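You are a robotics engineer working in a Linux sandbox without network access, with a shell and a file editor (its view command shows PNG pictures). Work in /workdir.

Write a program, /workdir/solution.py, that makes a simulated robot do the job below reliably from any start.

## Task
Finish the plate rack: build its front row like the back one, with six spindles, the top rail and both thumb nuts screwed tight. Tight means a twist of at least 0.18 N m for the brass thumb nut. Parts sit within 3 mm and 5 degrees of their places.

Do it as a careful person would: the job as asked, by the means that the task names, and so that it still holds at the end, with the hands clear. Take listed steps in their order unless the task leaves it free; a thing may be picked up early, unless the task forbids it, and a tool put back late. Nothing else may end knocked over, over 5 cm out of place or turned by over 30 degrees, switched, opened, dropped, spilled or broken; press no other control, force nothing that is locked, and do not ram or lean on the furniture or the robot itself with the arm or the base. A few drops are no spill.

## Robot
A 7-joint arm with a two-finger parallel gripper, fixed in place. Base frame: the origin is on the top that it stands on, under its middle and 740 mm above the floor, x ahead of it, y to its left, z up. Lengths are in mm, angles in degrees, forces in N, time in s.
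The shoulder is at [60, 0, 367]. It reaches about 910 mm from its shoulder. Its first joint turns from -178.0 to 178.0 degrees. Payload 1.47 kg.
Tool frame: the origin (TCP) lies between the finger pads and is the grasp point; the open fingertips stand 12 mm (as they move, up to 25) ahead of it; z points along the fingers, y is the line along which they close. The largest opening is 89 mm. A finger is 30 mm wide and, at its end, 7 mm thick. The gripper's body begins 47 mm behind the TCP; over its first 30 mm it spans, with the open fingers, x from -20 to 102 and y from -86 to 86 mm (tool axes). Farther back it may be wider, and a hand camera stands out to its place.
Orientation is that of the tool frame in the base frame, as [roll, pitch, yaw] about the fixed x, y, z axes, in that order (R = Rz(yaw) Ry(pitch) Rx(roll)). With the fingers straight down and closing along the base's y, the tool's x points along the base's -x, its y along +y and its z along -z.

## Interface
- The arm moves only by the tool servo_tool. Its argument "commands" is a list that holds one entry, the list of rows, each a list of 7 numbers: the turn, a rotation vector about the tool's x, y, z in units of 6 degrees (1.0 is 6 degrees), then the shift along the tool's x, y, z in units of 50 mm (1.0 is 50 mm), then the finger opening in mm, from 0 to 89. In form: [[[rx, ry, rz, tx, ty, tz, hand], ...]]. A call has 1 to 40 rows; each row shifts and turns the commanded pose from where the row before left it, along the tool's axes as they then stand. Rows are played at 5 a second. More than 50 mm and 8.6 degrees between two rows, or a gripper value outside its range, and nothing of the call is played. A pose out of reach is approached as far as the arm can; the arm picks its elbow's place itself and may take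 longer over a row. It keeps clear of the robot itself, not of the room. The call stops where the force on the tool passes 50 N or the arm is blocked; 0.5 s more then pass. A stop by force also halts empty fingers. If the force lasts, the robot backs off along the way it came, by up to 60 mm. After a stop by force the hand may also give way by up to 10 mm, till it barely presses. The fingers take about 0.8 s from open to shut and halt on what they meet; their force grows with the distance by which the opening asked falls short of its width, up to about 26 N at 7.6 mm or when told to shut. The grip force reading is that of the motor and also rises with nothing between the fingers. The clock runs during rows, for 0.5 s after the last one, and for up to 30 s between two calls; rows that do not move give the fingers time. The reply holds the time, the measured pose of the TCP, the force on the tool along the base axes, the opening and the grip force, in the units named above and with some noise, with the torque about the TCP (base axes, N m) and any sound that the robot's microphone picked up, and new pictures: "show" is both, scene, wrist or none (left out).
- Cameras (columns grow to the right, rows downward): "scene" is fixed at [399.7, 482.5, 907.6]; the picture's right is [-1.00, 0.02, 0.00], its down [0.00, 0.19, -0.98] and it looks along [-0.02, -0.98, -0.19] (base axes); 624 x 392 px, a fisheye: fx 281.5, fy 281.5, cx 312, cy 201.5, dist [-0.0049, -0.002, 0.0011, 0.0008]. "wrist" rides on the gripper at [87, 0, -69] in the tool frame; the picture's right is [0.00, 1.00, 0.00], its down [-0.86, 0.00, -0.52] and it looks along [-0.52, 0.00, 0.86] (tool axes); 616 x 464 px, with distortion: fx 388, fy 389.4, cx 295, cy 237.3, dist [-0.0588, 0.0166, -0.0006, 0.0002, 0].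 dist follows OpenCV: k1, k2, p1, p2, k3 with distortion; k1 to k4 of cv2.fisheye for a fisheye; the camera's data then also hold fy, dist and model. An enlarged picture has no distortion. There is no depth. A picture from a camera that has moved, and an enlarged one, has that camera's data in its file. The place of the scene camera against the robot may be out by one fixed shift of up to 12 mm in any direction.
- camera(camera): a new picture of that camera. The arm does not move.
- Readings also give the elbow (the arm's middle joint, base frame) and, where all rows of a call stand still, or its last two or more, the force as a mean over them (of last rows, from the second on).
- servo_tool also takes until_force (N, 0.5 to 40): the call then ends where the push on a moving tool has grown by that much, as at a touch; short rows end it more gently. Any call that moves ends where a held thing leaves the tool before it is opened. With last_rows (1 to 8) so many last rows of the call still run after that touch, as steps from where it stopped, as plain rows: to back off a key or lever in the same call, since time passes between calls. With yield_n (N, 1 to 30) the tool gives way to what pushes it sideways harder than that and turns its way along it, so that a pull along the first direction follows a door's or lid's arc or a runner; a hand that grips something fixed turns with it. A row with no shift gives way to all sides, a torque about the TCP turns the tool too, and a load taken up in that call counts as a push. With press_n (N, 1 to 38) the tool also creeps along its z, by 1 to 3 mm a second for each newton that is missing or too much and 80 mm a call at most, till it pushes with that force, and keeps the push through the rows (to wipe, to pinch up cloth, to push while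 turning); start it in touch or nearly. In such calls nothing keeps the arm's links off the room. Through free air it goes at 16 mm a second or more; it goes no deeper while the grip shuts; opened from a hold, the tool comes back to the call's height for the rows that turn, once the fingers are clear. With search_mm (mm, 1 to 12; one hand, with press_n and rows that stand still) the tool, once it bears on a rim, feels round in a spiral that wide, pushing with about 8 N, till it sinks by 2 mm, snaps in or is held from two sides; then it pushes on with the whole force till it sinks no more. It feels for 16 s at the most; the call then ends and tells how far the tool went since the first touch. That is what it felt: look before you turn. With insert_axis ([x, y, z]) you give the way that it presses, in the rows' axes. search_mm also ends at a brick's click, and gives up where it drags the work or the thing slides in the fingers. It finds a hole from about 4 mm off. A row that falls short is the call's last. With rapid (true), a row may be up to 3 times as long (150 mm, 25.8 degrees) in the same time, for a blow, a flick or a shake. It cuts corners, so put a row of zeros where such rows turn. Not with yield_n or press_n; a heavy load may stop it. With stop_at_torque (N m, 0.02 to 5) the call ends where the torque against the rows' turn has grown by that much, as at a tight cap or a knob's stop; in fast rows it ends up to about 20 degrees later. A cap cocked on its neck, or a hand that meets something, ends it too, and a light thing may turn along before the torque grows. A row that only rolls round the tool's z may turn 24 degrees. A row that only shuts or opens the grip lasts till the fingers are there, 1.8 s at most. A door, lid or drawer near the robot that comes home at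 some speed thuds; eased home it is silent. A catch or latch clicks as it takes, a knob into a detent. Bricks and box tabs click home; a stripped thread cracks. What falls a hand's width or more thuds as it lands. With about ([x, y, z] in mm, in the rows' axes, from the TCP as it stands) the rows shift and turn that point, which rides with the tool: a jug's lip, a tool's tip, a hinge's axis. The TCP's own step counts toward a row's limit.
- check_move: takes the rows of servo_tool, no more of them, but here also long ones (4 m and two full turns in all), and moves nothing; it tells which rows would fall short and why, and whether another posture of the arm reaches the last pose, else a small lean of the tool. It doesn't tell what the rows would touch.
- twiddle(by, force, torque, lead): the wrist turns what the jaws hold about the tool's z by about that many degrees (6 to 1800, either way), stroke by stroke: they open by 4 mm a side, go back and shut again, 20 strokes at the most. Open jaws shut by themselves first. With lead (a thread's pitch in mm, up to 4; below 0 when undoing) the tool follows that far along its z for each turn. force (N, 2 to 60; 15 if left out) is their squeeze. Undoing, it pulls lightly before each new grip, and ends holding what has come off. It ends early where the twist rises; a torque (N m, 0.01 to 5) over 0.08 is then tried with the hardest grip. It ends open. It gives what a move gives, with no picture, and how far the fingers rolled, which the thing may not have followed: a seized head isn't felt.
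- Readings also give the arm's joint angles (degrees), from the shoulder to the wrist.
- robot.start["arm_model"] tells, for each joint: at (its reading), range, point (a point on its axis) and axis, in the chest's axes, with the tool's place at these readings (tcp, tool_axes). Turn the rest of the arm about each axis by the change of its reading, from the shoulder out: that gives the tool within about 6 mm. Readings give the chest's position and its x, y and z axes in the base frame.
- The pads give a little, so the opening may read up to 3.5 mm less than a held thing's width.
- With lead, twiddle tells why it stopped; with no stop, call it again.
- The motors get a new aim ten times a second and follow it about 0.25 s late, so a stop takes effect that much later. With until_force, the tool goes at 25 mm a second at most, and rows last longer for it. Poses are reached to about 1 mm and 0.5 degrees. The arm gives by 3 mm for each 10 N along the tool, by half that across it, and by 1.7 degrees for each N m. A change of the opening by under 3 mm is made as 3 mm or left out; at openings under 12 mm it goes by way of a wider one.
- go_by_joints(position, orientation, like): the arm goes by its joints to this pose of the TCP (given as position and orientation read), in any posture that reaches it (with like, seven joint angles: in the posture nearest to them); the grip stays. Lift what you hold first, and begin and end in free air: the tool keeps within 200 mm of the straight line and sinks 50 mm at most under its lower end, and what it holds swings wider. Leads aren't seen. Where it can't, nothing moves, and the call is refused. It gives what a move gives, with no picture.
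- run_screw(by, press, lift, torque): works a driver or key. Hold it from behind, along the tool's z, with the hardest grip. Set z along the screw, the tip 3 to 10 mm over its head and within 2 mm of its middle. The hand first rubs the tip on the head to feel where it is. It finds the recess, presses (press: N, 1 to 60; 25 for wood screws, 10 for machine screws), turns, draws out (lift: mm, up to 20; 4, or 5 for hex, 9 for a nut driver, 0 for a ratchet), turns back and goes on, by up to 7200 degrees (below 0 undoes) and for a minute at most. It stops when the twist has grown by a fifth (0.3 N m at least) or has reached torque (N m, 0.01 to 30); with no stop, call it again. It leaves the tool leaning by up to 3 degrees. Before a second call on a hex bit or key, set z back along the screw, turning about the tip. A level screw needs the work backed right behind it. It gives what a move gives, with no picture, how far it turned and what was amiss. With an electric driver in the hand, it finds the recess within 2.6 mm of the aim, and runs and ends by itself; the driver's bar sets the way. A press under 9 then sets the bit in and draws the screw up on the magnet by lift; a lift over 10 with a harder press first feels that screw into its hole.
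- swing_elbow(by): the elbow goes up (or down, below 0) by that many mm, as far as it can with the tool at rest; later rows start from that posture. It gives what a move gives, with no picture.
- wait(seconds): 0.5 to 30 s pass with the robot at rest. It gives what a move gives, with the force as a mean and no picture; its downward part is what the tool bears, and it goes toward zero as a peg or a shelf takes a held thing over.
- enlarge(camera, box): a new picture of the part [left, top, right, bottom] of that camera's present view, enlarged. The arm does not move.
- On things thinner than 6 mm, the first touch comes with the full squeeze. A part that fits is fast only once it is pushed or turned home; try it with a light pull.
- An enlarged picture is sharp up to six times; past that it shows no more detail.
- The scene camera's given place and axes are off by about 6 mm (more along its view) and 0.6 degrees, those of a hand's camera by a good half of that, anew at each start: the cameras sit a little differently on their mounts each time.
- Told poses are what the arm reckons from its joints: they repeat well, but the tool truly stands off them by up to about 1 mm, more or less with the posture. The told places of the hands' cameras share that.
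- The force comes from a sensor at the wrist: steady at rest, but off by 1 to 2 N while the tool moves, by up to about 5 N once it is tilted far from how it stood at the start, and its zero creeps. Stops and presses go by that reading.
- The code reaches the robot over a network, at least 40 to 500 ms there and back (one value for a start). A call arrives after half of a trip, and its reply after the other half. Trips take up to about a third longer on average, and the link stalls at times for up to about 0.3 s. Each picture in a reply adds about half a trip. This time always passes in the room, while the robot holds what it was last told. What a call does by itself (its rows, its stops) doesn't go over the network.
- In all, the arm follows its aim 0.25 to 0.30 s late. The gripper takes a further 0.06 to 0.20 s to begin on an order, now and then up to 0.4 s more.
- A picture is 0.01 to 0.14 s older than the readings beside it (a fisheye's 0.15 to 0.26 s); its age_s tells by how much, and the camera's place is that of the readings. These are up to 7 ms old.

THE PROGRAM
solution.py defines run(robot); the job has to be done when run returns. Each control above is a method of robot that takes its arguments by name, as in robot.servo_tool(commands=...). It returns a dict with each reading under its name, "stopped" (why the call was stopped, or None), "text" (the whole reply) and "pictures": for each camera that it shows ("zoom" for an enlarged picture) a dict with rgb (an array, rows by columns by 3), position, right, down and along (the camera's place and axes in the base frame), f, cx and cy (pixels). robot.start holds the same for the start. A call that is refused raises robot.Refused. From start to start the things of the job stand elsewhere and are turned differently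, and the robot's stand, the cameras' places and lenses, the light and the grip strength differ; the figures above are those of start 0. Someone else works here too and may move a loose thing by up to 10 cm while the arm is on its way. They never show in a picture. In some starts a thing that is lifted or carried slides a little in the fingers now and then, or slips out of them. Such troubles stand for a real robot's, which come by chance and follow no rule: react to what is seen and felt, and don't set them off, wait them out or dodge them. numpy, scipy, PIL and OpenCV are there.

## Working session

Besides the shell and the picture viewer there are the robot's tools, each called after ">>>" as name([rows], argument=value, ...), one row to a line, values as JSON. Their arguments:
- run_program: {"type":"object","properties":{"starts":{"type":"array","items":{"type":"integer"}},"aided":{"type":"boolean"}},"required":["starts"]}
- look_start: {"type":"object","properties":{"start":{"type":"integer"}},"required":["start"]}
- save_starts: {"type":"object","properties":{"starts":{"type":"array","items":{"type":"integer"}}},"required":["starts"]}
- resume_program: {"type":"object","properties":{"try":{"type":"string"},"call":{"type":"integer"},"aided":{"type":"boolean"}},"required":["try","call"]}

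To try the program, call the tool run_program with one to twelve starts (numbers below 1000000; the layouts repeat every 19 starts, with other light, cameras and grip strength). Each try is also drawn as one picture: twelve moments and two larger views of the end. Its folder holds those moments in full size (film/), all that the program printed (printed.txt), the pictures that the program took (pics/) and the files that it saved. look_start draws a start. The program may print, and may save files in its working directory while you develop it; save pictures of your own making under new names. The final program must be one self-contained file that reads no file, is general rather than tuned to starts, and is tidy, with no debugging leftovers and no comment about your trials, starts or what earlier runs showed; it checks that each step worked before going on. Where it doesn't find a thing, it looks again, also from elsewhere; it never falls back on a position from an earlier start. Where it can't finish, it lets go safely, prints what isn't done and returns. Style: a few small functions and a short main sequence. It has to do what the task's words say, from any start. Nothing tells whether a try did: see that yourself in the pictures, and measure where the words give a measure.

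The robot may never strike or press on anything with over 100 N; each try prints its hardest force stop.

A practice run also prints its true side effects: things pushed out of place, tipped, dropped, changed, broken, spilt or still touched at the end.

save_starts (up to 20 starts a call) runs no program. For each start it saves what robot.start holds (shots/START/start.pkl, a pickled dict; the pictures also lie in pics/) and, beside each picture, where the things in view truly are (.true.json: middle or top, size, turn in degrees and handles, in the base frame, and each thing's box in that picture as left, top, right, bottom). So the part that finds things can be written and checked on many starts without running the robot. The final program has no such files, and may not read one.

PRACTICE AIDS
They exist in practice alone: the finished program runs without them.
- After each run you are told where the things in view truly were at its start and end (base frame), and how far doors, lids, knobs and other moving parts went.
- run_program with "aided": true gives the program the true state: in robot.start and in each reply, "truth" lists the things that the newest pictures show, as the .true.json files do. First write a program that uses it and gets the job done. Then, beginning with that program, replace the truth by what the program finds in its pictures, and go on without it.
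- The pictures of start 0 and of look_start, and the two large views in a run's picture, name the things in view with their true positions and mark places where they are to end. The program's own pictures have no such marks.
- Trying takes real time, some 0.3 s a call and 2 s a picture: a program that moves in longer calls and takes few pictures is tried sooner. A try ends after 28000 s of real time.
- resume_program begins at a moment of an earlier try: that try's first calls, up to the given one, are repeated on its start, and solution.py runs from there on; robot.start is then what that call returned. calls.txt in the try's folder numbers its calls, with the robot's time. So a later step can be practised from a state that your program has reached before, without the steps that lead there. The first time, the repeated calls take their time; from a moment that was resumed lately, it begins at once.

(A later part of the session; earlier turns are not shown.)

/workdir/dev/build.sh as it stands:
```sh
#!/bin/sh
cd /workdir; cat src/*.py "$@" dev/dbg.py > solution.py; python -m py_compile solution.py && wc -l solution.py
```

```bash
cd /workdir && cat src/d_arm.py src/e_plan.py
```

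```text
# ---------------------------------------------------------------- the arm

def yaw_of(tool):
    return heading(tool[:3, 1]) + 90


def twist_of(tool, near=0.0):
    """Roughly the angle of the arm's last joint at a pose."""
    return near + wrapped(bearing(tool[:3, 3]) - yaw_of(tool) - near)


def route(a, b, step, twist=0.0):
    """Poses from a to b that swing round the robot and keep its last joint within range."""
    start, end = (np.array([radius(T[:3, 3]), bearing(T[:3, 3]), T[2, 3], 0.0]) for T in (a, b))
    end[3] = end[1] - start[1] - twist_of(b) + twist_of(a, twist)
    tilt = turn_of(inverse(upright((0, 0, 0), end[3]) @ a) @ b)
    length = np.linalg.norm((end - start) * (1, np.radians(max(start[0], end[0])), 1, 0))
    count = int(max(length / step, (abs(end[3]) + np.linalg.norm(tilt)) / 8)) + 1
    level = pose(-a[:3, 3]) @ a
    return [upright(polar(*place[:3]), place[3]) @ level @ pose(turn=tilt * share)
            for share in np.arange(1, count + 1) / count for place in [start + share * (end - start)]]


def camera_pose(picture):
    T = pose(picture["position"])
    T[:3, :3] = Rotation.from_matrix(np.column_stack([picture[k] for k in ("right", "down", "along")])).as_matrix()
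    return T


class Arm:
    """The robot's controls in terms of poses; aim is the pose that its motors are told to hold.

    Of a part in the fingers, load is the kind, held the pose in the tool's frame and origin where
    it came from; pattern is what a spindle's top last looked like, and slid whether it has moved."""

    def __init__(self, robot):
        self.robot, self.reading = robot, robot.start
        self.aim, self.opening = self.tool, 89.0
        self.mount = inverse(self.tool) @ camera_pose(robot.start["pictures"]["wrist"])
        self.correction = np.eye(4)
        self.load = self.held = self.origin = self.pattern = self.slid = None

    @property
    def tool(self):
        T = pose(self.reading["position"])
        T[:3, :3] = Rotation.from_euler("xyz", self.reading["orientation"], degrees=True).as_matrix()
        return T

    @property
    def part(self):
        return self.tool @ self.held

    def bringing(self, part):
        """The tool pose that brings the held part to a pose."""
        return part @ inverse(self.held)

    def rows(self, poses):
        steps = [inverse(a) @ b for a, b in zip([self.aim, *poses], poses)]
        return [[float(x) for x in (*turn_of(s) / 6, *s[:3, 3] / 50, self.opening)] for s in steps]

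    def path(self, goals, step):
        poses = route(self.aim, goals[0], step, self.reading["joint angles"][6])
        return poses + [T for a, b in zip(goals, goals[1:]) for T in route(a, b, step)]

    def can_reach(self, goals):
        poses = self.path(goals, 45)
        sparse = poses[::-(len(poses) // 40 + 1)][::-1]
        return "would fall short" not in self.robot.check_move(commands=[self.rows(sparse)])

    def play(self, poses, **options):
        """Runs through the poses; returns why the robot stopped early, or None."""
        for first in range(0, len(poses), 40):
            batch = poses[first:first + 40]
            self.reading = self.robot.servo_tool(commands=[self.rows(batch)], **options)
            stopped = self.reading["stopped"] or next((k for k in self.reading if "out of reach" in k), None)
            self.aim = self.tool if stopped else batch[-1]
            if "left the tool" in (stopped or "") or (self.opening == 0 and self.reading["opening"] < 5):
                self.load = None
                raise Trouble("the fingers are empty")
            if stopped:
                return stopped
        return None

    def move(self, *goals, step=40):
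        """A move through free air, which ends at rest."""
        stopped = self.play(self.path(goals, step) + [goals[-1]] * 2)
        if stopped:
            raise Trouble(f"the arm was stopped: {stopped}")
        error = inverse(self.aim) @ self.tool
        if np.linalg.norm(error[:3, 3]) > 1.8 or np.linalg.norm(turn_of(error)) > 0.8:
            self.aim = self.tool

    def place(self, goal, point=(0, 0, 0)):
        """A short move that is corrected until a point of the tool stands right over its goal."""
        self.move(goal, step=15)
        for _ in range(4):
            error = apply(goal, point) - apply(self.tool, point)
            if np.hypot(*error[:2]) < 0.4:
                break
            self.move(pose(error) @ self.aim)

    def lift(self, z):
        """Takes the held part straight to a height."""
        self.move(raised(self.aim, z - (self.aim @ self.held)[2, 3]), step=12)

    def feel_down(self, depth, force, step):
        """Goes straight down until it meets something; tells whether it did."""
        return bool(self.play(self.path([raised(self.aim, -depth)], step), until_force=force))

    def grip(self, opening):
        self.opening = opening
        self.play([self.aim] * 2)

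    def release(self):
        self.load = None
        self.grip(min(self.reading["opening"] + 14, 89))

    def screw(self):
        """Turns what lies between the fingers; returns why that stopped, or None, and how far they rolled."""
        self.reading = self.robot.twiddle(by=1800, lead=THREAD_PITCH, torque=TIGHT_TORQUE)
        self.aim, self.opening = self.tool, self.reading["opening"]
        return self.reading["stopped"], float(self.reading["fingers rolled"])

    def level_elbow(self):
        if abs(self.reading["joint angles"][2]) > 20:
            self.reading = self.robot.swing_elbow(by=300)

    def view(self, picture, opening=np.inf):
        told = camera_pose(picture)
        told[:3, 3] = (self.tool @ self.mount)[:3, 3]
        return View(picture, told, self.correction, opening)

    def look(self):
        return self.view(self.robot.camera(camera="wrist")["pictures"]["wrist"], self.reading["opening"])

    def zoom(self, point, size):
        """An enlarged picture, size mm wide, of a point that is in view."""
        lens = View(self.robot.start["pictures"]["wrist"], self.tool @ self.mount, self.correction)
        half = np.array([0.5, 0.375]) * np.clip(size * lens.scale(point), 104, 500)
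        middle = np.clip(lens.project(point), half, lens.light.shape[::-1] - half)
        box = [int(x) for x in (*middle - half, *middle + half)]
        return self.view(self.robot.enlarge(camera="wrist", box=box)["pictures"]["zoom"])


# ---------------------------------------------------------------- what is in the way

def box(frame, size):
    """The middle and the half size of a box that stands on a frame."""
    return frame @ pose(UP * size[2] / 2), np.array(size) / 2


class Kit:
    """What is known of the kit. Fitted parts are in the rack's frame, all else in the base frame.

    loose parts are ready to be taken, fallen ones are not, and suspect is where one may have gone."""

    def __init__(self, rack):
        self.rack, self.board, self.suspect = rack, rack, rack
        self.holders, self.loose, self.fallen = [], [], []
        self.retries, self.wound = 0, {}
        self.fitted = [(Spindle, pose((x, BACK, HOLE_FLOOR))) for x in ROW]
        self.fitted += [(Rail, pose((0, BACK, RAIL_TOP - RAIL_HEIGHT)))]
        self.fitted += [(Nut, pose((x, BACK, RAIL_TOP))) for x in (-POST, POST)]

    def parts(self, kind):
        return [T for k, T in self.loose if k is kind]

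    def known(self, kind):
        return self.parts(kind) + [self.rack @ T for k, T in self.fitted if k is kind]

    def forget(self, part):
        self.loose = [(kind, T) for kind, T in self.loose if T is not part]

    def boxes(self):
        rack = [((0, 0, 0), (340, 170, BASE_TOP))]
        rack += [((x, y, 0), size) for x in (-POST, POST) for y in (FRONT, BACK)
                 for size in ((22, 22, RAIL_TOP - RAIL_HEIGHT), (6, 6, STUD_TIP))]
        board = [((0, 0, TABLE - 99), (3000, 3000, 99)), ((0, -35, TABLE), (600, 320, -TABLE))]
        board += [((x, -35, 0), (8, 320, 12)) for x in (-297, 297)]
        board += [((x, -155, 0), (10, 48, RAIL_REST)) for x in (-84, 84)]
        return ([box(self.rack @ pose(place), size) for place, size in rack]
                + [box(self.board @ pose(place), size) for place, size in board]
                + [box(self.rack @ T, kind.size) for kind, T in self.fitted]
                + [box(T, kind.size) for kind, T in self.loose + self.fallen + [(Holder, T) for T in self.holders]])


def hand_balls(opening):
    """The hand as balls: x, y, z, radius, and the room that each should have."""
    fingers = [(x * (16 - r), side * (opening / 2 + r), z, r, 3) for side in (-1, 1) for x in (-1, -0.3, 0.3, 1)
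               for z, r in ((21.7, 3.5), (14, 3.5), (2, 6.5), (-10, 6.5), (-22, 6.5))]
    body = ([(0, side * (opening / 2 + y), z, 14) for side in (-1, 1) for y in (12, 37) for z in (-50, -68, -85)]
            + [(0, y, z, 32) for y in (-22, 22) for z in (-77, -100, -130)]
            + [(x, 0, z, 21) for x in (50, 87) for z in (-78, -92)]
            + [(-42, 0, z, 18) for z in (-95, -120)] + [(0, 0, z, 48) for z in (-170, -210, -247)])
    return np.array(fingers + [(*ball, 20) for ball in body])


def crowding(centres, radii, room, boxes):
    """A cost for each set of balls: 0 with room to spare, 10 where one touches a box."""
    worst = 0.0
    for middle, half in boxes:
        outside = np.maximum(abs((centres - middle[:3, 3]) @ middle[:3, :3]) - half, 0)
        gaps = np.sqrt(dot(outside, outside))[..., 0] - radii
        worst = np.maximum(worst, np.max(1 - gaps / room, -1))
    return 10 * worst ** 4


# ---------------------------------------------------------------- choosing poses

def posture(tools):
    """The wrist, the elbow and the last three joint angles at tool poses, with the elbow up."""
    fingers = tools[..., :3, 2]
    hub = tools[..., :3, 3] - HAND_LENGTH * fingers
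    forearm = ahead = unit((tools[..., :3, 3] - SHOULDER) * (1, 1, 0))
    for _ in range(4):
        wrist = hub - WRIST_OFFSET * unit(forearm - fingers * dot(forearm, fingers))
        reach = wrist - SHOULDER
        out, span = unit(reach * (1, 1, 0)) * np.sign(dot(reach, ahead)), np.sqrt(dot(reach, reach))
        corner = np.arccos(np.clip((FOREARM ** 2 + span ** 2 - UPPER_ARM ** 2) / (2 * FOREARM * span), -1, 1))
        slope = np.arctan2(reach[..., 2:], dot(reach, out)) - corner
        direct, forearm = (out * np.cos(a) + UP * np.sin(a) for a in (slope, slope - np.radians(FOREARM_KINK)))
    hinge = unit(np.cross(forearm, fingers))
    angles = (angle_about(forearm, np.cross(UP, out), hinge), angle_about(hinge, forearm, fingers),
              angle_about(fingers, hinge, -tools[..., :3, 1]))
    return wrist, wrist - FOREARM * direct, angles


def stretch(tools):
    """The wrist's distance from the shoulder, and how much of that is towards the TCP."""
    reach = posture(tools)[0] - SHOULDER
    return np.linalg.norm(reach, axis=-1), dot(reach, unit((tools[..., :3, 3] - SHOULDER) * (1, 1, 0)))[..., 0]


def within_reach(tool):
    """The pose, shifted towards the robot or away from it as far as the arm's reach asks."""
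    for _ in range(5):
        span, ahead = stretch(tool)
        shift = max(np.clip(span, 200, 630) - span, 40 - ahead)
        tool = pose(shift * unit((tool[:3, 3] - SHOULDER) * (1, 1, 0))) @ tool
    return tool


def strain(tools):
    """A cost that grows near the limits of the arm."""
    (span, ahead), (roll, bend, twist) = stretch(tools), posture(tools)[2]
    limits = [(span - 605) / 25, (230 - span) / 45, (50 - ahead) / 25, (35 - bend) / 18, (bend - 145) / 18,
              (abs(roll) - 110) / 30, (abs(twist) - 110) / 30]
    return np.sum(np.maximum(limits, 0) ** 4, 0) + 0.2 * (twist / 100) ** 2


def awkwardness(tools, kit, opening):
    """The strain, and a cost for an arm that comes near the kit or low down beside the board."""
    wrist, elbow, _ = posture(tools)
    balls = np.vstack([hand_balls(opening), [(0, 0, 0, 50, 20)] * 8])
    centres = in_world(tools, balls[:, :3])
    centres[..., -8:, :] = np.linspace(wrist, elbow, 8, axis=-2)
    local = apply(inverse(kit.board), centres)
    beyond = np.linalg.norm(np.maximum(abs(local[..., :2] - (0, -35)) - (300, 160), 0), axis=-1) + balls[:, 3] / 2
    exposed = np.max(np.minimum(beyond, 200 - local[..., 2] + balls[:, 3]), -1)
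    plinth = crowding(centres, balls[:, 3], 20, [box(pose(PLINTH[0]), PLINTH[1])]) / 5
    return strain(tools) + crowding(centres, *balls[:, 3:].T, kit.boxes()) + plinth + (np.maximum(exposed, 0) / 90) ** 4


def viewpoint(arm, target, away, twist=0.0, slant=0.0):
    """An easy tool pose from which the camera looks down at a point, about slant off the vertical."""
    options = []
    for extra in range(-32, 33, 8):
        tool = pointing_down((0, 0, 0), bearing(target) - twist, CAMERA_TILT + slant + extra)
        camera = tool @ arm.mount
        wanted = pose(target - away * camera[:3, 2] - camera[:3, 3]) @ tool
        tool = within_reach(wanted)
        options.append((strain(tool) + (extra / 24) ** 2 + (distance(tool, wanted) / 60) ** 2, tool))
    return min(options, key=lambda option: option[0])[1]


def turned(T, turns):
    return np.array([T @ upright((0, 0, 0), turn) for turn in turns])


def overhead(kit, tool):
    """A pose behind the tool, high enough to pass over the kit."""
    return within_reach(backed(tool, min(tool[2, 3] - kit.rack[2, 3] - CLEAR, 0) / tool[2, 2]))


def column(kit, tool, extra=0.0):
    """Poses straight above a tool pose, up to where the hand, and what hangs below it, clears the kit."""
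    top = kit.rack[2, 3] + CLEAR + 60 * (1 + tool[2, 2]) + extra
    return [within_reach(raised(tool, height)) for height in np.linspace(0, max(top - tool[2, 3], 0), 5)[1:]]


def passable(arm, kit, goals):
    """Whether the arm can go through these poses without the hand touching the kit."""
    balls = hand_balls(arm.opening)
    centres = in_world(np.array(arm.path(goals, 10)), balls[:, :3])
    return crowding(centres, *balls[:, 3:].T, kit.boxes()).max() < 9 and arm.can_reach(goals)


def choose_grasp(arm, kit, kind, part, goal):
    """The reachable grasp with the most room and a clear sight of the part, that also suits its goal."""
    grips = np.array(kind.grips)
    grasps = turned(part, kind.symmetry)[:, None] @ grips
    hovers = raised(grasps, kind.hover)
    later = awkwardness(raised(turned(goal, kind.put_turns)[:, None] @ grips, 20), kit, kind.opening).min(0)
    sight = np.linspace((hovers @ arm.mount)[..., :3, 3], apply(part, UP * kind.size[2]), 16, axis=-2)
    skew = 3 * (1 + grips[:, 2, 2]) + 8 * abs(grips[:, 2, 1]) + (grips[:, 0, 3] / 40) ** 2
    depth = grips[:, 2, 3] + FINGERTIP * grips[:, 2, 2]
    cost = (awkwardness(grasps, kit, kind.opening) + awkwardness(hovers, kit, kind.opening) + later + skew
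            + crowding(sight[..., :-2, :], 0, 10, kit.boxes()) / 3 + (depth - depth.min()) / 12 * (kind is Rail)).ravel()
    for k in np.argsort(cost)[:min(120, np.sum(cost < 25))]:
        grasp, hover = grasps.reshape(-1, 4, 4)[k], hovers.reshape(-1, 4, 4)[k]
        if passable(arm, kit, [overhead(kit, hover), hover, grasp]):
            log('option', kind.name, np.sum(cost < cost[k]), round(cost[k], 2), 'r', radius(grasp[:3, 3]).round(), 'lean', np.degrees(np.arcsin(grasp[2, 0])).round(), 'roll', np.degrees(np.arcsin(grasp[2, 1])).round(), 'at', apply(inverse(part), apply(grasp, UP * FINGERTIP)).round(), 'span', stretch(grasp)[0].round(), np.round(posture(grasp)[2]))
            return grasp
    raise Trouble(f"the {kind.name} is out of reach")


def stand_off(kit, kind, goal):
    """Where a held part waits while it is measured: above its goal, or aside towards the rack's middle."""
    return goal @ pose(np.multiply(kind.stand_off, (1, np.sign(goal[:3, 1] @ kit.rack[:3, 1]), 1)))


def choose_put(arm, kit, goal):
    """The held part's goal, turned so that the hand has the most room there."""
    kind, goals = arm.load, turned(goal, arm.load.put_turns)
    tools = arm.bringing(np.array([[T, stand_off(kit, kind, T)] for T in goals]))
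    swing = abs(posture(tools[:, 0])[2][2] - arm.reading["joint angles"][6])
    return goals[np.argmin(awkwardness(tools, kit, kind.size[1]).sum(1) + swing / 500)]


def spindle_route(arm, kit, end):
    """Tool poses that carry an upright spindle to a pose: round the posts if the way is free, else over them."""
    start, held = arm.aim, arm.held
    (x0, y0, _), (x1, y1, _) = (apply(inverse(kit.rack), (T @ held)[:3, 3]) for T in (start, end))
    balls = np.array([(*apply(held, UP * z), 6, 8) for z in np.linspace(6, SPINDLE_LENGTH - 6, 14)])

    def passing(x, y):
        return pose((apply(kit.rack, (x, y, 0)) - (end @ held)[:3, 3]) * (1, 1, 0)) @ end

    for lane in (0, FRONT - 48):
        goals = [passing(np.clip(x0, -195, 195), lane), passing(x1, lane), end]
        tools = np.array(arm.path(goals, 8))
        if max(crowding(in_world(tools, balls[:, :3]), 6, 8, kit.boxes()) + awkwardness(tools, kit, 12)) < 6:
            return goals
    rise = [kit.rack[2, 3] + RAIL_TOP + NUT_HEIGHT + 14 - (T @ held)[2, 3] for T in (start, end)]
    log('HIGH ROUTE')
    return [raised(start, rise[0]), within_reach(raised(end, rise[1])), raised(end, rise[1] / 2), end]


def pinches(kind, part):
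    """Ways to pinch a fallen part along a level line: its frames, the tool's poses, and how slight each hold is."""
    middle, ways = middle_of(kind, part), []
    for end in (1, -1) if kind is Spindle else (1,):
        frames = turned(along(middle[:3, 3], end * middle[:3, 2]) @ pose(-UP * kind.size[2] / 2), kind.symmetry)
        for frame, waist, lean in product(frames[abs(frames[:, 2, 1]) < 0.05], kind.waists, range(-60, 61, 15)):
            tool = pointing_down(apply(frame, UP * waist), heading(frame[:3, 1]) - 90, lean)
            ways += [(frame, tool @ pose((side, 0, depth - FINGERTIP)), (6 / depth) ** 2 + (side / 14) ** 2)
                     for side in (-10, 0, 10) for depth in (3, 4.5, 6, 8, 11, 15)]
    return [np.array(values) for values in zip(*ways)]


def resting_places(kit, kind, part):
    """Poses in which to set a fallen part down, and a cost for each.

    A spindle goes into a free holder. A nut goes upright on the mat, or, if that is too far
    to turn it at once, on its edge over the hole of a holder."""
    free = [T for T in kit.holders if all(distance(T, other) > 20 for other in kit.parts(Spindle))]
    if kind is Spindle:
        options = [(T, np.eye(4), 0.0) for T in free]
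    elif elevation(part[:3, 2]) < -25:
        options = [(raised(T, HOLDER_TOP + 12), pose(turn=(0, tilt, 0)) @ pose(-UP * 10.5), (abs(tilt) - 90) / 8)
                   for T in free for tilt in (90, -90, 100, -100)]
    else:
        mat = [kit.board @ pose((x, -150, 10.5)) for x in (-250, -200, -140, 140, 200, 250)]
        options = [(raised(T, abs(tilt) / 10), pose(turn=(0, tilt, 0)) @ pose(-UP * 10.5), abs(tilt) / 8)
                   for T in mat if all(distance(T, other) > 40 for other in kit.parts(Nut)) for tilt in (0, 15, -15)]
    return (np.concatenate([turned(T, kind.symmetry) @ tilted for T, tilted, _ in options]),
            np.repeat([cost for *_, cost in options], len(kind.symmetry)))


def transfer(kit, kind, start, end):
    """Tool poses that take a held part up from one pose, turn it in free air and bring it down over another."""
    return column(kit, start, 0.8 * kind.size[2]) + column(kit, end, 0.8 * kind.size[2])[::-1]


def choose_regrasp(arm, kit, kind, part):
    """For a fallen part: its frame, a grasp on it, and a more upright pose in which that grasp can leave it."""
    (frames, grasps, slight), (rests, rest_costs) = pinches(kind, part), resting_places(kit, kind, part)
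    costs, options = slight + awkwardness(grasps, kit, arm.opening), []
    for k in np.argsort(costs)[:min(400, np.sum(costs < 14))]:
        puts = rests @ inverse(frames[k]) @ grasps[k]
        able = np.flatnonzero((puts[:, 2, 2] < 0.05) & (strain(puts) < 10))
        totals = costs[k] + rest_costs[able] + awkwardness(puts[able], kit, arm.opening)
        options += [(totals[j], k, rests[able[j]], puts[able[j]]) for j in np.argsort(totals)[:3] if totals[j] < 20]
    log('regrasp options', np.sum(costs < 14), len(options))
    for total, k, rest, put in sorted(options, key=lambda option: option[0])[:150]:
        way = [*column(kit, grasps[k])[::-1], grasps[k], *transfer(kit, kind, grasps[k], put), put]
        if passable(arm, kit, way):
            log('regrasp', round(total, 1), round(costs[k], 1), round(slight[k], 1), 'leans', [round(float(np.degrees(np.arctan2(T[2, 0], -T[2, 2])))) for T in (grasps[k], put)], 'tip at', apply(inverse(frames[k]), apply(grasps[k], UP * FINGERTIP)), 'rest', apply(inverse(kit.rack), rest[:3, 3]), round(90 - elevation(rest[:3, 2])), np.round(posture(put)[2]))
            return frames[k], grasps[k], rest
    raise Trouble(f"the fallen {kind.name} is out of reach")
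```

```bash
cd /workdir && cat src/f_steps.py src/g_handling.py
```

```text
# ---------------------------------------------------------------- looking round

def look_from(arm, tool):
    arm.move(tool)
    arm.level_elbow()
    return arm.look()


def survey(arm, centre, away=380):
    """Three views of the surroundings of a point."""
    around = upright(centre, bearing(centre))
    return [look_from(arm, viewpoint(arm, apply(around, (x, y, 0)), away)) for x, y in ((-70, 0), (40, -85), (40, 85))]


def scan_for_rack(arm):
    arm.move(within_reach(raised(arm.aim, max(0, 500 - arm.aim[2, 3]))))
    start = np.clip(bearing(arm.aim[:3, 3]), -40, 40)
    for angle in start + np.array([0, -45, 45, -90, 90, 120, -120, 20, -20]):
        target = polar(480, angle, 60)
        for _ in range(3):
            rack, score = spot_rack(look_from(arm, viewpoint(arm, target, 560)))
            if score >= 10:
                return rack
            if score < 5 or not 200 < radius(rack[:3, 3]) < 800:
                break
            target = np.append(rack[:2, 3], 60)
    raise Trouble("the rack was not found")


def locate_rack(arm):
    """Finds the rack, and calibrates the camera on it from five sides."""
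    rack, sightings = scan_for_rack(arm), []
    for twist, slant in ((-100, 0), (-90, -20), (0, 0), (90, -20), (100, 0)):
        view = look_from(arm, viewpoint(arm, apply(rack, (0, -15, 100)), 340, twist, slant))
        seen, score = spot_rack(view)
        sightings += [sighting(view, seen)] if score >= 5 else []
    if sum(len(marks) >= 6 for _, marks, _ in sightings) < 3:
        raise Trouble("the rack was not seen clearly")
    correction, rack, misfit = calibrate(sightings, arm.correction, rack, 30)
    log('calib', [len(s[1]) for s in sightings], round(misfit, 2), correction[:3, 3], turn_of(correction))
    if misfit > 0.6:
        raise Trouble("the views of the rack disagree")
    arm.correction = correction
    return Kit(rack)


def recheck_rack(arm, kit):
    """Measures the rack's place again, in case it has been shifted."""
    arm.opening = 89
    for twist in (0, -60, 60):
        view = look_from(arm, viewpoint(arm, apply(kit.rack, (0, 20, RAIL_TOP)), 300, twist))
        seen, score = spot_rack(view)
        for rack in [kit.rack] + ([seen] if score >= 5 else []):
            if rack[:3, 0] @ kit.rack[:3, 0] < 0:
                rack = rack @ upright((0, 2 * BACK, 0), 180)
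            marks = sighting(view, raised(rack, kit.rack[2, 3] - rack[2, 3]))
            log('recheck marks', len(marks[1]))
            if len(marks[1]) >= 5:
                _, rack, misfit = calibrate([marks], arm.correction, kit.rack, 0.001)
                log('recheck', len(marks[1]), round(misfit, 2), (inverse(kit.rack) @ rack)[:3, 3], turn_of(inverse(kit.rack) @ rack))
                if misfit < 0.8:
                    kit.rack = rack
                    return view
    raise Trouble("the rack was not found again")


def is_empty(views, holder):
    return any(find_disc(view, apply(holder, UP * HOLDER_TOP), 7.0, -1, 3) is not None for view in views)


def take_stock(arm, kit):
    """Finds the holders, the spindles in them, the rail and the nuts."""
    holders, loose, all_views = [], [], []
    for side in (-1, 1):
        middle = kit.rack @ pose((side * 220, -40, 0))
        views = survey(arm, apply(middle, UP * 60))
        found = [T for T in find_level(views, middle, Holder) if np.all(abs(apply(inverse(middle), T[:3, 3])[:2]) < (65, 150))]
        holders += found[:3]
        loose += [(Spindle, T.copy()) for T in found[:3] if not is_empty(views, T)]
        loose += [(Nut, T) for T in find_level(views, middle, Nut)[:1]]
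        all_views += views
    loose += [(Rail, T) for T in find_level(all_views, kit.rack @ pose((0, -100, RAIL_REST)), Rail)[:1]]
    log('stock', len(holders), [(k.name[:3], *apply(inverse(kit.rack), T[:3, 3]).round().tolist()) for k, T in loose])
    if len(holders) < 6:
        raise Trouble("the spindles' holders were not found")
    left, right = np.reshape([T[:3, 3] for T in holders], (2, 3, 3)).mean(1)
    kit.board = upright((*(left + right)[:2] / 2, kit.rack[2, 3]), heading(right - left)) @ pose((0, 5, 0))
    kit.holders, kit.loose = holders, loose


# ---------------------------------------------------------------- taking and placing

SHIFTS = [pose(p) for p in grid(*[np.arange(-9, 10, 1.5)] * 2).reshape(-1, 3)]
PROBES = [(0, 0), (0, 0), (1.2, 0), (-1.2, 0), (0, 0), (0, 1), (0, -1), (2.4, 0), (-2.4, 0), (0, 0), (4, 0), (-4, 0)]


def rise(arm, kit):
    arm.move(*column(kit, arm.aim))


def between_pads(held, kind):
    """The pose that a part takes as the pads centre it and square it up."""
    pinched = np.array([0, 0, kind.size[2] - 9])
    squared = pose(apply(held, pinched) * (1, 0, 1), np.degrees(np.cross(held[:3, 1], (0, np.sign(held[1, 1]), 0))))
    return squared @ pose(-held[:3, 3]) @ held @ pose(-pinched)


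def close_on(arm, kind, part, grasp, extra=0.0):
    """Comes straight down to a grasp, or up to extra beyond it until the fingertips touch, and grips."""
    arm.place(raised(grasp, min(kind.hover - 15, arm.aim[2, 3] - grasp[2, 3])))
    if arm.feel_down(arm.tool[2, 3] - grasp[2, 3] + extra, 5 if extra else 8, 2 if extra else 5):
        log('touched', arm.tool[2, 3] - grasp[2, 3])
        if arm.tool[2, 3] > grasp[2, 3] + 3:
            raise Trouble(f"the fingers met something on their way to the {kind.name}")
        arm.move(raised(arm.aim, 0.5))
    arm.grip(0)
    if abs(arm.reading["opening"] - kind.size[1]) > 3.5:
        raise Trouble(f"the fingers missed the {kind.name}")
    arm.load, arm.origin, arm.slid = kind, part, False
    arm.held = between_pads(inverse(arm.tool) @ part, kind)


def take(arm, kit, kind, part, goal):
    """Measures a loose part from close by and grips it."""
    kit.forget(part)
    kit.suspect = part
    arm.grip(kind.opening)
    grasp = choose_grasp(arm, kit, kind, part, goal)
    part = part @ upright((0, 0, 0), angle_about(part[:3, 2], part[:3, 1], -grasp[:3, 1]))
    hover = raised(grasp, kind.hover)
    arm.move(overhead(kit, hover))
    arm.level_elbow()
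    arm.move(hover)
    seen, support = refit([arm.look()], kind.outline, part, part @ SHIFTS, (2, 2, 0.3, 0.2, 0.2, 1))
    log('hover', kind.name, round(support, 2), (inverse(part) @ seen)[:3, 3])
    if support < 0.4:
        raise Trouble(f"the {kind.name} is not where it was")
    close_on(arm, kind, seen, seen @ inverse(part) @ grasp)


def see_gap(arm):
    return arm.zoom(apply(arm.tool, (3, 0, 0)), 75)


def see_length(arm):
    return arm.zoom(apply(arm.tool, UP * 115), 180)


def watch_spindle(arm):
    """A view of the finger gap; the held spindle is measured anew if it seems to have slid."""
    gap, before = see_gap(arm), arm.part
    changed = np.corrcoef(top_pattern(gap, before), arm.pattern)[0, 1] < 0.55
    slid = follow_top(gap, before) if changed else before
    if slid is not before:
        views = [gap, see_length(arm)]
        fits = [fit_outline(views, Spindle.outline, T, IN_HAND, 1.2) for T in (before, slid)] + [follow_tip(views, slid)]
        best = np.argmax([share + bonus for (_, share), bonus in zip(fits, (0.07, 0.05, 0))])
        log('SLID', best, (inverse(before) @ slid)[:3, 3], np.round([f[1] * 100 for f in fits]), (inverse(before) @ fits[best][0])[:3, 3], truth_off(Spindle, fits[best][0]))
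        if best:
            arm.held, arm.slid = inverse(arm.tool) @ fits[best][0], True
    arm.pattern = top_pattern(gap, arm.part)
    return gap


def feel_spindle(arm, kit):
    """Touches the base with the held spindle to learn how far it stands out, and looks for both its ends."""
    surface = kit.rack[2, 3] + BASE_TOP
    if arm.feel_down(arm.tool[2, 3] - surface - SPINDLE_LENGTH + 26, 4, 1.3):
        log('felt', round(surface - arm.part[2, 3], 1))
        arm.held = inverse(arm.tool) @ raised(arm.part, surface - arm.part[2, 3])
    arm.lift(surface + 14)
    views, moves = [see_gap(arm), see_length(arm)], slides(np.arange(-16, 16, 0.4), [0], [0])
    guess = arm.part @ moves[np.argmax(top_support(views[0], arm.part, moves))]
    fits = [fit_outline(views, Spindle.outline, arm.part, IN_HAND, 1.2), follow_tip(views, guess), follow_tip(views, arm.part)]
    seen = max(fits, key=lambda fit: fit[1])[0]
    log('felt spindle', np.round([f[1] * 100 for f in fits]), (inverse(arm.part) @ guess)[0, 3].round(1), (inverse(arm.part) @ seen)[:3, 3], truth_off(Spindle, seen))
    arm.held, arm.pattern, arm.slid = inverse(arm.tool) @ seen, top_pattern(views[0], seen), False


def measure_spindle(arm, kit, doubtful):
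    """Measures the held spindle; by touch as well if it has slid, is in doubt or is not seen clearly."""
    gap = watch_spindle(arm)
    views = [gap, arm.zoom(arm.part[:3, 3], 70)]
    seen, share = fit_outline(views, Spindle.outline, arm.part, IN_HAND, 2.0)
    log('held spindle', round(share, 2), end_support(views[1], seen[None], 0), (inverse(arm.part) @ seen)[:3, 3], truth_off(Spindle, seen))
    if doubtful or arm.slid or share < 0.5 or end_support(views[1], seen[None], 0) < 0.12:
        return feel_spindle(arm, kit)
    arm.held, arm.pattern = inverse(arm.tool) @ seen, top_pattern(gap, seen)


def measure_held(arm, kit, doubtful):
    """Measures the part in the fingers. Its height there is taken as known unless it has slid."""
    kind, guess = arm.load, arm.part
    if kind is Spindle:
        return measure_spindle(arm, kit, doubtful)
    views = [arm.zoom(apply(guess, UP * 10), 75) if kind is Nut else arm.look()]
    seen, share = refit(views, kind.outline, guess, arm.tool @ kind.slides @ arm.held, IN_HAND)
    if distance(seen, guess) < 3:
        seen, share = fit_outline(views, kind.outline, guess, np.multiply(IN_HAND, (1, 1, 0.02, 1, 1, 1)))
    log('held', kind.name, round(share, 2), (inverse(guess) @ seen)[:3, 3], turn_of(inverse(guess) @ seen), truth_off(kind, seen))
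    if share > 0.45:
        arm.held = inverse(arm.tool) @ seen


def measure_socket(arm, goal):
    """The goal, moved to where the camera shows its hole or stud."""
    if arm.load is Rail:
        return goal
    view = arm.zoom(apply(goal, UP * arm.load.sink), 50)
    seen, share = refit([view], arm.load.socket, goal, goal @ SHIFTS, (3, 3, 0.01, 0.01, 0.01, 0.01))
    log('socket', round(share, 2), (inverse(goal) @ seen)[:3, 3])
    return seen if share > 0.6 else goal


def lower_into(arm, goal, sink):
    """Lowers the held part straight onto its goal; tells whether it went all the way."""
    arm.place(arm.bringing(raised(goal, sink + 4)), arm.held[:3, 3])
    short = sink + 4
    for force in arm.load.pushes:
        met = arm.feel_down(short + 6, force, 1.3)
        short = arm.part[2, 3] - goal[2, 3]
        log('lowered', arm.load.name, met, round(short, 1), arm.reading['ft_force'])
        if not 3 < short < sink - 1:
            break
    return met and abs(short) < 3.5


def confirm(arm, kind, goal):
    """Backs off from a part that it has let go, and checks that it sits in its place."""
    arm.move(*[within_reach(raised(arm.aim, share * kind.hover)) for share in (0.5, 1)])
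    top = UP * kind.size[2]
    view = arm.look() if kind is Rail else arm.zoom(apply(goal, top), 60)
    seen, share = refit([view], kind.outline, goal, goal @ SHIFTS, (2, 2, 0.3, 0.2, 0.2, 1))
    log('confirm', kind.name, round(share, 2), apply(seen, top) - apply(goal, top), truth_off(kind, seen))
    if share < 0.35 or np.linalg.norm(apply(seen, top) - apply(goal, top)) > 3.5:
        raise Trouble(f"the {kind.name} does not sit in its place")
    return seen


def seat(arm, kit, goal):
    """Brings the held part into its place from a pose nearby, feeling round it if it meets a rim."""
    kind = arm.load
    for attempt, probe in enumerate(PROBES):
        before = arm.held
        measure_held(arm, kit, attempt % 3 == 1)
        if distance(before, arm.held) < 5:
            goal = measure_socket(arm, goal)
            if lower_into(arm, goal @ pose((*probe, 0)), kind.sink):
                arm.release()
                return confirm(arm, kind, goal)
        waiting = stand_off(kit, kind, goal)
        arm.lift(waiting[2, 3])
        arm.move(arm.bringing(waiting), step=12)
    raise Trouble(f"the {kind.name} does not go into its place")


def carry_spindle(arm, kit, place):
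    """Carries a spindle to its hole, watching it on the way; returns its goal there."""
    arm.pattern = top_pattern(see_gap(arm), arm.part)
    for _ in range(8):
        goal = choose_put(arm, kit, place)
        waiting = stand_off(kit, Spindle, goal)
        arm.lift(waiting[2, 3])
        way, held = arm.path(spindle_route(arm, kit, arm.bringing(waiting)), 12), arm.held
        while way:
            watch_spindle(arm)
            if distance(held, arm.held) > 5:
                break
            count = 1 + sum(distance(T @ held, arm.aim @ held) < 35 for T in way[:12])
            arm.move(*way[:count], step=15)
            way = way[count:]
        else:
            return goal
    raise Trouble("the spindle keeps sliding")
```

```bash
cd /workdir && cat src/h_recovery.py src/i_job.py dev/dbg.py dev/resume.py dev/exp_drop.py dev/lg.sh
```

```text
# ---------------------------------------------------------------- getting a lost part back

def ring(arm, kit, point, size=None):
    """Views of a point from up to four sides: whole pictures, or enlarged ones that are size mm wide."""
    arm.opening, views = 89, []
    for side in ((0, 15), (-90, -25), (0, -25), (90, -25)):
        tool = overhead(kit, viewpoint(arm, point, 340 if size else 400, *side))
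        if arm.can_reach([tool]):
            arm.move(tool)
            arm.level_elbow()
            views.append(arm.zoom(point, size) if size else arm.look())
    return views


def search(arm, kit, kind):
    """Looks for a part that is not accounted for: first where it was last, then all over the kit."""
    known, tried = [middle_of(kind, T) for T in kit.known(kind)], []
    places = [kit.suspect] + [kit.board @ pose((x, y, 0)) for y in (-50, -230, 110) for x in (-220, 220, 0)]
    for place in places:
        frame = upright((*place[:2, 3], kit.rack[2, 3]), 0)
        views = ring(arm, kit, apply(frame, UP * 40))
        guesses = spot_fallen(views, frame, kind, kit.boxes()) if len(views) > 1 else []
        log('search', kind.name, apply(inverse(kit.rack), frame[:3, 3]).round(), len(views), [apply(inverse(kit.rack), g[:3, 3]).round().tolist() for g in guesses[:4]])
        for _ in range(2):
            guesses = [T for T in guesses if all(distance(T, other) > 20 for other in known + tried)]
            views = ring(arm, kit, guesses[0][:3, 3], max(kind.size) + 70) if guesses else []
            if len(views) > 1:
                part, share = fit_fallen(views, kind, guesses[0])
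                if share > 0.47 and all(distance(middle_of(kind, part), other) > 12 for other in known):
                    return part
                tried.append(guesses[0])
    raise Trouble(f"the {kind.name} was not found")


def set_down(arm, kit, rest):
    """Carries the held part over the kit to a resting place, feels it in and lets go."""
    kit.suspect = rest
    arm.move(*transfer(kit, arm.load, arm.aim, arm.bringing(rest)), step=20)
    for probe in PROBES[1:]:
        if lower_into(arm, rest @ pose((*probe, 0)), HOLDER_TOP):
            break
    arm.release()
    rise(arm, kit)


def set_right(arm, kit, kind, part):
    """Picks a fallen part up and sets it down more upright."""
    arm.grip(kind.size[1] + 11)
    frame, grasp, rest = choose_regrasp(arm, kit, kind, part)
    arm.move(*column(kit, grasp)[::-1], raised(grasp, 25))
    close_on(arm, kind, frame, grasp, 1.5)
    set_down(arm, kit, rest)


def recover(arm, kit, kind):
    """Finds a missing part and, if need be, regrasps it until it stands as it should."""
    for _ in range(5):
        kit.fallen = [entry for entry in kit.fallen if entry[0] is not kind]
        part = kit.suspect = search(arm, kit, kind)
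        if kind is Rail or elevation(part[:3, 2]) > 84:
            return part
        try:
            set_right(arm, kit, kind, part)
        except Trouble:
            kit.fallen.append((kind, part))
            raise
    raise Trouble(f"the {kind.name} does not stay upright")


def let_go(arm, kit):
    """Frees the hand after a trouble: what it holds goes back to where it came from."""
    if arm.opening == 0:
        kit.suspect = arm.tool
    try:
        if arm.load:
            set_down(arm, kit, arm.origin)
    except Trouble as trouble:
        print(f"While putting a part back, {trouble}.")
    if arm.opening == 0:
        arm.release()
    rise(arm, kit)


# ---------------------------------------------------------------- the job

def next_part(arm, kit, kind, near):
    """The part to take next: a missing one if there is any, else the loose one nearest to a pose."""
    if len(kit.known(kind)) < 2 * kind.count and (kit.retries < 2 or not kit.parts(kind)):
        return recover(arm, kit, kind)
    return min(kit.parts(kind), key=lambda T: distance(T, near))


def fit_spindle(arm, kit, x):
    place = pose((x, FRONT, HOLE_FLOOR))
    part = next_part(arm, kit, Spindle, kit.rack @ pose((np.sign(x) * 500, -10, 0)))
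    take(arm, kit, Spindle, part, kit.rack @ place)
    seat(arm, kit, carry_spindle(arm, kit, kit.rack @ place))
    kit.fitted.append((Spindle, place))


def put_on_top(arm, kit, kind, place):
    """Takes the rail or a nut up and over the rack and seats it."""
    recheck_rack(arm, kit)
    goal = kit.rack @ place
    take(arm, kit, kind, next_part(arm, kit, kind, goal), goal)
    goal = choose_put(arm, kit, goal)
    arm.lift(arm.part[2, 3] + kind.hover)
    arm.move(overhead(kit, arm.aim), arm.bringing(stand_off(kit, kind, goal)), step=25)
    seen = seat(arm, kit, goal)
    kit.fitted.append((kind, pose(apply(inverse(kit.rack), seen[:3, 3]))))


def screw_down(arm, kit):
    """Screws the nut that was put on last down until it is tight."""
    nut = kit.rack @ kit.fitted[-1][1]
    tools = turned(pointing_down(apply(nut, UP * (FINGERTIP + 8)), 0), Nut.symmetry)
    tool = tools[np.argmin(awkwardness(tools, kit, Nut.opening) + (posture(tools)[2][2] / 60) ** 2)]
    arm.opening = Nut.opening
    arm.move(raised(tool, 30))
    arm.place(raised(tool, -4))
    for _ in range(8):
        stopped, rolled = arm.screw()
        kit.wound[len(kit.fitted)] = kit.wound.get(len(kit.fitted), 0) + rolled
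        if stopped:
            break
    if "rose to the torque" not in (stopped or ""):
        raise Trouble("the thumb nut does not get tight")
    if kit.wound[len(kit.fitted)] < 0.8 * 360 * (STUD_TIP - NUT_LEAD_IN - RAIL_TOP) / THREAD_PITCH:
        raise Trouble("the thumb nut jams before it is down")


def persist(arm, kit, step, *details):
    """Does a step and lifts the hand clear; after a trouble it frees the hand and tries again."""
    for kit.retries in range(ATTEMPTS):
        try:
            if kit.retries:
                recheck_rack(arm, kit)
            step(arm, kit, *details)
            return rise(arm, kit)
        except Trouble as trouble:
            print(f"Trouble: {trouble}.")
            log('TROUBLE', trouble, apply(inverse(kit.rack), arm.tool[:3, 3]).round(), odd_things())
            let_go(arm, kit)
    raise Trouble(f"{ATTEMPTS} attempts failed")


def run(robot):
    steps = [("finding the parts", take_stock)]
    steps += [(f"spindle {k + 1}", fit_spindle, ROW[k]) for k in (2, 1, 0, 3, 4, 5)]
    steps += [("the top rail", put_on_top, Rail, pose((0, FRONT, RAIL_TOP - RAIL_HEIGHT)))]
    for side, x in (("first", -POST), ("second", POST)):
        steps += [(f"putting on the {side} nut", put_on_top, Nut, pose((x, FRONT, STUD_TIP - NUT_LEAD_IN))),
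                  (f"tightening the {side} nut", screw_down)]
    arm = Arm(robot)
    try:
        kit = locate_rack(arm)
        while steps:
            persist(arm, kit, *steps[0][1:])
            steps.pop(0)
        recheck_rack(arm, kit)
        print("The front row is built and both thumb nuts are tight.")
    except (Trouble, robot.Refused) as trouble:
        print(f"Stopped, because {trouble}. Not done: {', '.join(step[0] for step in steps)}.")


# ================================================================ development wrapper
import pickle, traceback
np.set_printoptions(precision=1, suppress=True, linewidth=200)
LOG, CALLS, STATE = [], [], {'truth': [], 'n': 0, 't': 0}
NAMES = {'spindle': 'maple spindle', 'top rail': 'walnut top rail', 'thumb nut': 'brass thumb nut'}


def log(*a):
    LOG.append(f"[{STATE['n']} {STATE['t']:.0f}s] " + ' '.join(str(x) for x in a))


def truth_off(kind, T):
    c = apply(T, (0, 0, kind.size[2] / 2))
    ts = [t for t in STATE['truth'] if t['name'] == NAMES[kind.name]]
    if not ts: return ''
    t = min(ts, key=lambda t: np.linalg.norm(t['centre'] - c))
    return f"true-seen {t['centre'] - c} tilt {t['tilt']}"


def snapshot():
    def plain(v):
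        if isinstance(v, type): return '@' + v.__name__
        if isinstance(v, (list, tuple)): return type(v)(plain(x) for x in v)
        if isinstance(v, dict): return {plain(a): plain(b) for a, b in v.items()}
        return v
    return plain(vars(STATE['kit'])) if 'kit' in STATE else None


def restore(robot, blob):
    import base64
    def live(v):
        if isinstance(v, str) and v[:1] == '@': return globals()[v[1:]]
        if isinstance(v, (list, tuple)): return type(v)(live(x) for x in v)
        if isinstance(v, dict): return {live(a): live(b) for a, b in v.items()}
        return v
    state, correction = pickle.loads(base64.b64decode(blob))
    arm = Arm(robot); arm.correction = correction
    arm.opening = 0 if arm.reading['finger_force'] > 8 else arm.reading['opening']
    kit = Kit(state['rack']); vars(kit).update(live(state))
    return arm, kit


class Spy:
    def __init__(s, robot):
        s.robot, s.start, s.Refused = robot, robot.start, robot.Refused
        if 'wrist' not in s.start.get('pictures', {}):
            s.start = dict(robot.wait(seconds=0.5), pictures=robot.camera(camera='wrist')['pictures'])
        s.note('start', {}, s.start)

    def note(s, name, k, r):
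        if r.get('truth'):
            STATE['truth'] = r['truth']
        STATE['t'] = r.get('time_s', STATE['t'])
        import sys
        f, who = sys._getframe(2), []
        while f and f.f_code.co_name != 'run':
            who.append(f.f_code.co_name); f = f.f_back
        CALLS.append(dict(n=STATE['n'], name=name, who=who, args={a: b for a, b in k.items() if a != 'commands'},
                          r={a: b for a, b in r.items() if a != 'pictures'}, kit=snapshot(),
                          pics={c: {a: b for a, b in p.items() if a != 'rgb'} for c, p in r.get('pictures', {}).items()}))
        odd = {a: str(b)[:150] for a, b in r.items() if a == 'heard' or ('out of reach' in a and name != 'swing_elbow') or 'rolled' in a or 'went since' in a}
        if odd or (r.get('stopped') and ('until_force' not in k or 'left' in r['stopped'])) or name == 'twiddle':
            log('  !', name, who[:3], (r.get('stopped') or '')[:90], odd, r.get('position'), r.get('opening'), r.get('joint angles') if 'reach' in str(odd) else '')

    def __getattr__(s, name):
        def call(**k):
            r = getattr(s.robot, name)(**k)
            STATE['n'] += 1
            s.note(name, k, r)
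            return r
        return call


_run, _Arm, _Kit = run, Arm, Kit


class Arm(_Arm):
    def __init__(s, robot):
        super().__init__(robot); STATE['arm'] = s


class Kit(_Kit):
    def __init__(s, rack):
        super().__init__(rack); STATE['kit'] = s


def odd_things():
    R = inverse(STATE['kit'].rack)
    return [(t['name'].split()[-1], apply(R, t['centre']).round().tolist(), round(wrapped(t['yaw'] + heading(R[:3, 0]))), t['tilt']) for t in STATE['truth'] if t['name'] in NAMES.values()
            and (t['tilt'] > 2 or 'spindle' not in t['name'] or min(abs(abs(apply(R, t['centre'])[0]) - 240), abs(apply(R, t['centre'])[1] + 60)) > 8)]


def drop_survey(arm, centre): return survey(arm, centre)


def run(robot):
    spy = Spy(robot)
    try:
        _run(spy)
    except Exception as e:
        log('EXC', traceback.format_exc()[-500:])
        print(LOG[-1].strip().split('\n')[-1][:150])
        if 'fingers are empty' in str(e):
            arm, kit = STATE['arm'], STATE['kit']
            log('at', apply(inverse(kit.rack), arm.tool[:3, 3]), odd_things())
            here = arm.tool[:3, 3]
            arm.opening = 89
            for _ in range(2):
                arm.reading = spy.wait(seconds=1); arm.look(); log('then', odd_things())
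            rise(arm, kit)
            drop_survey(arm, np.append(here[:2], kit.rack[2, 3] + 50)); log('AFTER', odd_things())
    open('log.txt', 'w').write('\n'.join(LOG) + '\n')
    pickle.dump(dict(calls=CALLS, correction=STATE['arm'].correction, mount=STATE['arm'].mount, extra=STATE.get('extra')), open('calls.pkl', 'wb'))
    print('end', STATE['n'], STATE['t'])
"""usage: resume.py run call 'statements' -> builds a solution.py that goes on from that call"""
import sys,pickle,base64,subprocess,glob
run=glob.glob('/workdir/runs/'+sys.argv[1])[0]; D=pickle.load(open(run+'/calls.pkl','rb')); n=int(sys.argv[2])
c=[c for c in D['calls'] if c['n']==n][0]
blob=base64.b64encode(pickle.dumps((c.get('kit') or D['kit'],D['correction']))).decode()
body=''.join('    '+l+'\n' for l in sys.argv[3].split('\n'))
open('/workdir/dev/_resume.py','w').write(f'\n\ndef run(robot):\n    arm, kit = restore(robot, "{blob}")\n{body}')
subprocess.run(['/workdir/dev/build.sh',*sys.argv[4:],'dev/_resume.py']); print(run,c['who'],c['name'])


def wide_survey(arm, centre):
    around = upright(centre, bearing(centre))
    return [look_from(arm, viewpoint(arm, apply(around, (x, y, 0)), 400, 0, s)) for x, y, s in ((-60, -90, 0), (90, -90, 0), (90, 90, 0), (-60, 90, 0), (0, 0, -15), (0, 0, 20))]


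def slip(arm, kit, way, rng, wide):
    k = int(len(way) * rng.uniform() ** 1.5)
    if k: arm.play(way[:k])
    here = arm.tool[:3, 3]
    arm.opening = wide
    arm.play(way[k:k + 4] + [way[min(k + 3, len(way) - 1)]] * 2)
    arm.load = None
    arm.opening = 89
    arm.play([arm.aim] * 8)
    rise(arm, kit)
    wide_survey(arm, np.append(here[:2], kit.rack[2, 3] + 30))
    log('DROP at', apply(inverse(kit.rack), here).round(), odd_things())


def run(robot):
    arm = Arm(robot)
    rng = np.random.default_rng(int(abs(robot.start['pictures']['wrist']['f'] * 1e4)))
    kit = locate_rack(arm)
    take_stock(arm, kit)
    drops = rng.integers(0, 3), rng.integers(3, 6)
    for i, x in enumerate(ROW[[2, 1, 0, 3, 4, 5]]):
        if i in drops:
            place = kit.rack @ pose((x, FRONT, HOLE_FLOOR))
            take(arm, kit, Spindle, nearest_loose(kit, Spindle, kit.rack @ pose((np.sign(x) * 500, -10, 0))), place)
            waiting = stand_off(kit, Spindle, choose_put(arm, kit, place))
            arm.lift(waiting[2, 3])
            slip(arm, kit, arm.path(spindle_route(arm, kit, arm.bringing(waiting)), 12), rng, 16)
        elif i < max(drops):
            try: fit_spindle(arm, kit, x)
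            except Trouble as t:
                log('T', t); arm.opening = 40; arm.play([arm.aim] * 5); rise(arm, kit)
    for kind, goal in ((Nut, (-POST, FRONT, 184)), (Nut, (POST, FRONT, 184)), (Rail, (0, FRONT, 160))):
        try:
            goal = kit.rack @ pose(goal)
            take(arm, kit, kind, nearest_loose(kit, kind, goal), goal)
            goal = choose_put(arm, kit, goal)
            up = raised(arm.aim, kind.hover)
            slip(arm, kit, arm.path([up], 12) + route(up, overhead(kit, up), 25) + route(overhead(kit, up), arm.bringing(stand_off(kit, kind, goal)), 25), rng, kind.size[1] + 5)
        except Trouble as t:
            log('T', t); arm.opening = 60; arm.play([arm.aim] * 5); rise(arm, kit)
#!/bin/sh
# usage: lg.sh run [pattern]
for d in /workdir/runs/$1*; do echo "== $d"; grep -E "${2:-SLID|EXC|Trouble|Error|!|HIGH|then|AFTER| at }" $d/log.txt | grep -v "twiddle" | cut -c1-${W:-200} | tail -${N:-14}; done
```

```bash
cd /workdir && cp -r src dev/src_v5 && dev/build.sh && python -m pyflakes solution.py 2>/dev/null | head -20; python - <<'E'
import solution
print('ok')
E
```

```text
1653 solution.py
ok
```

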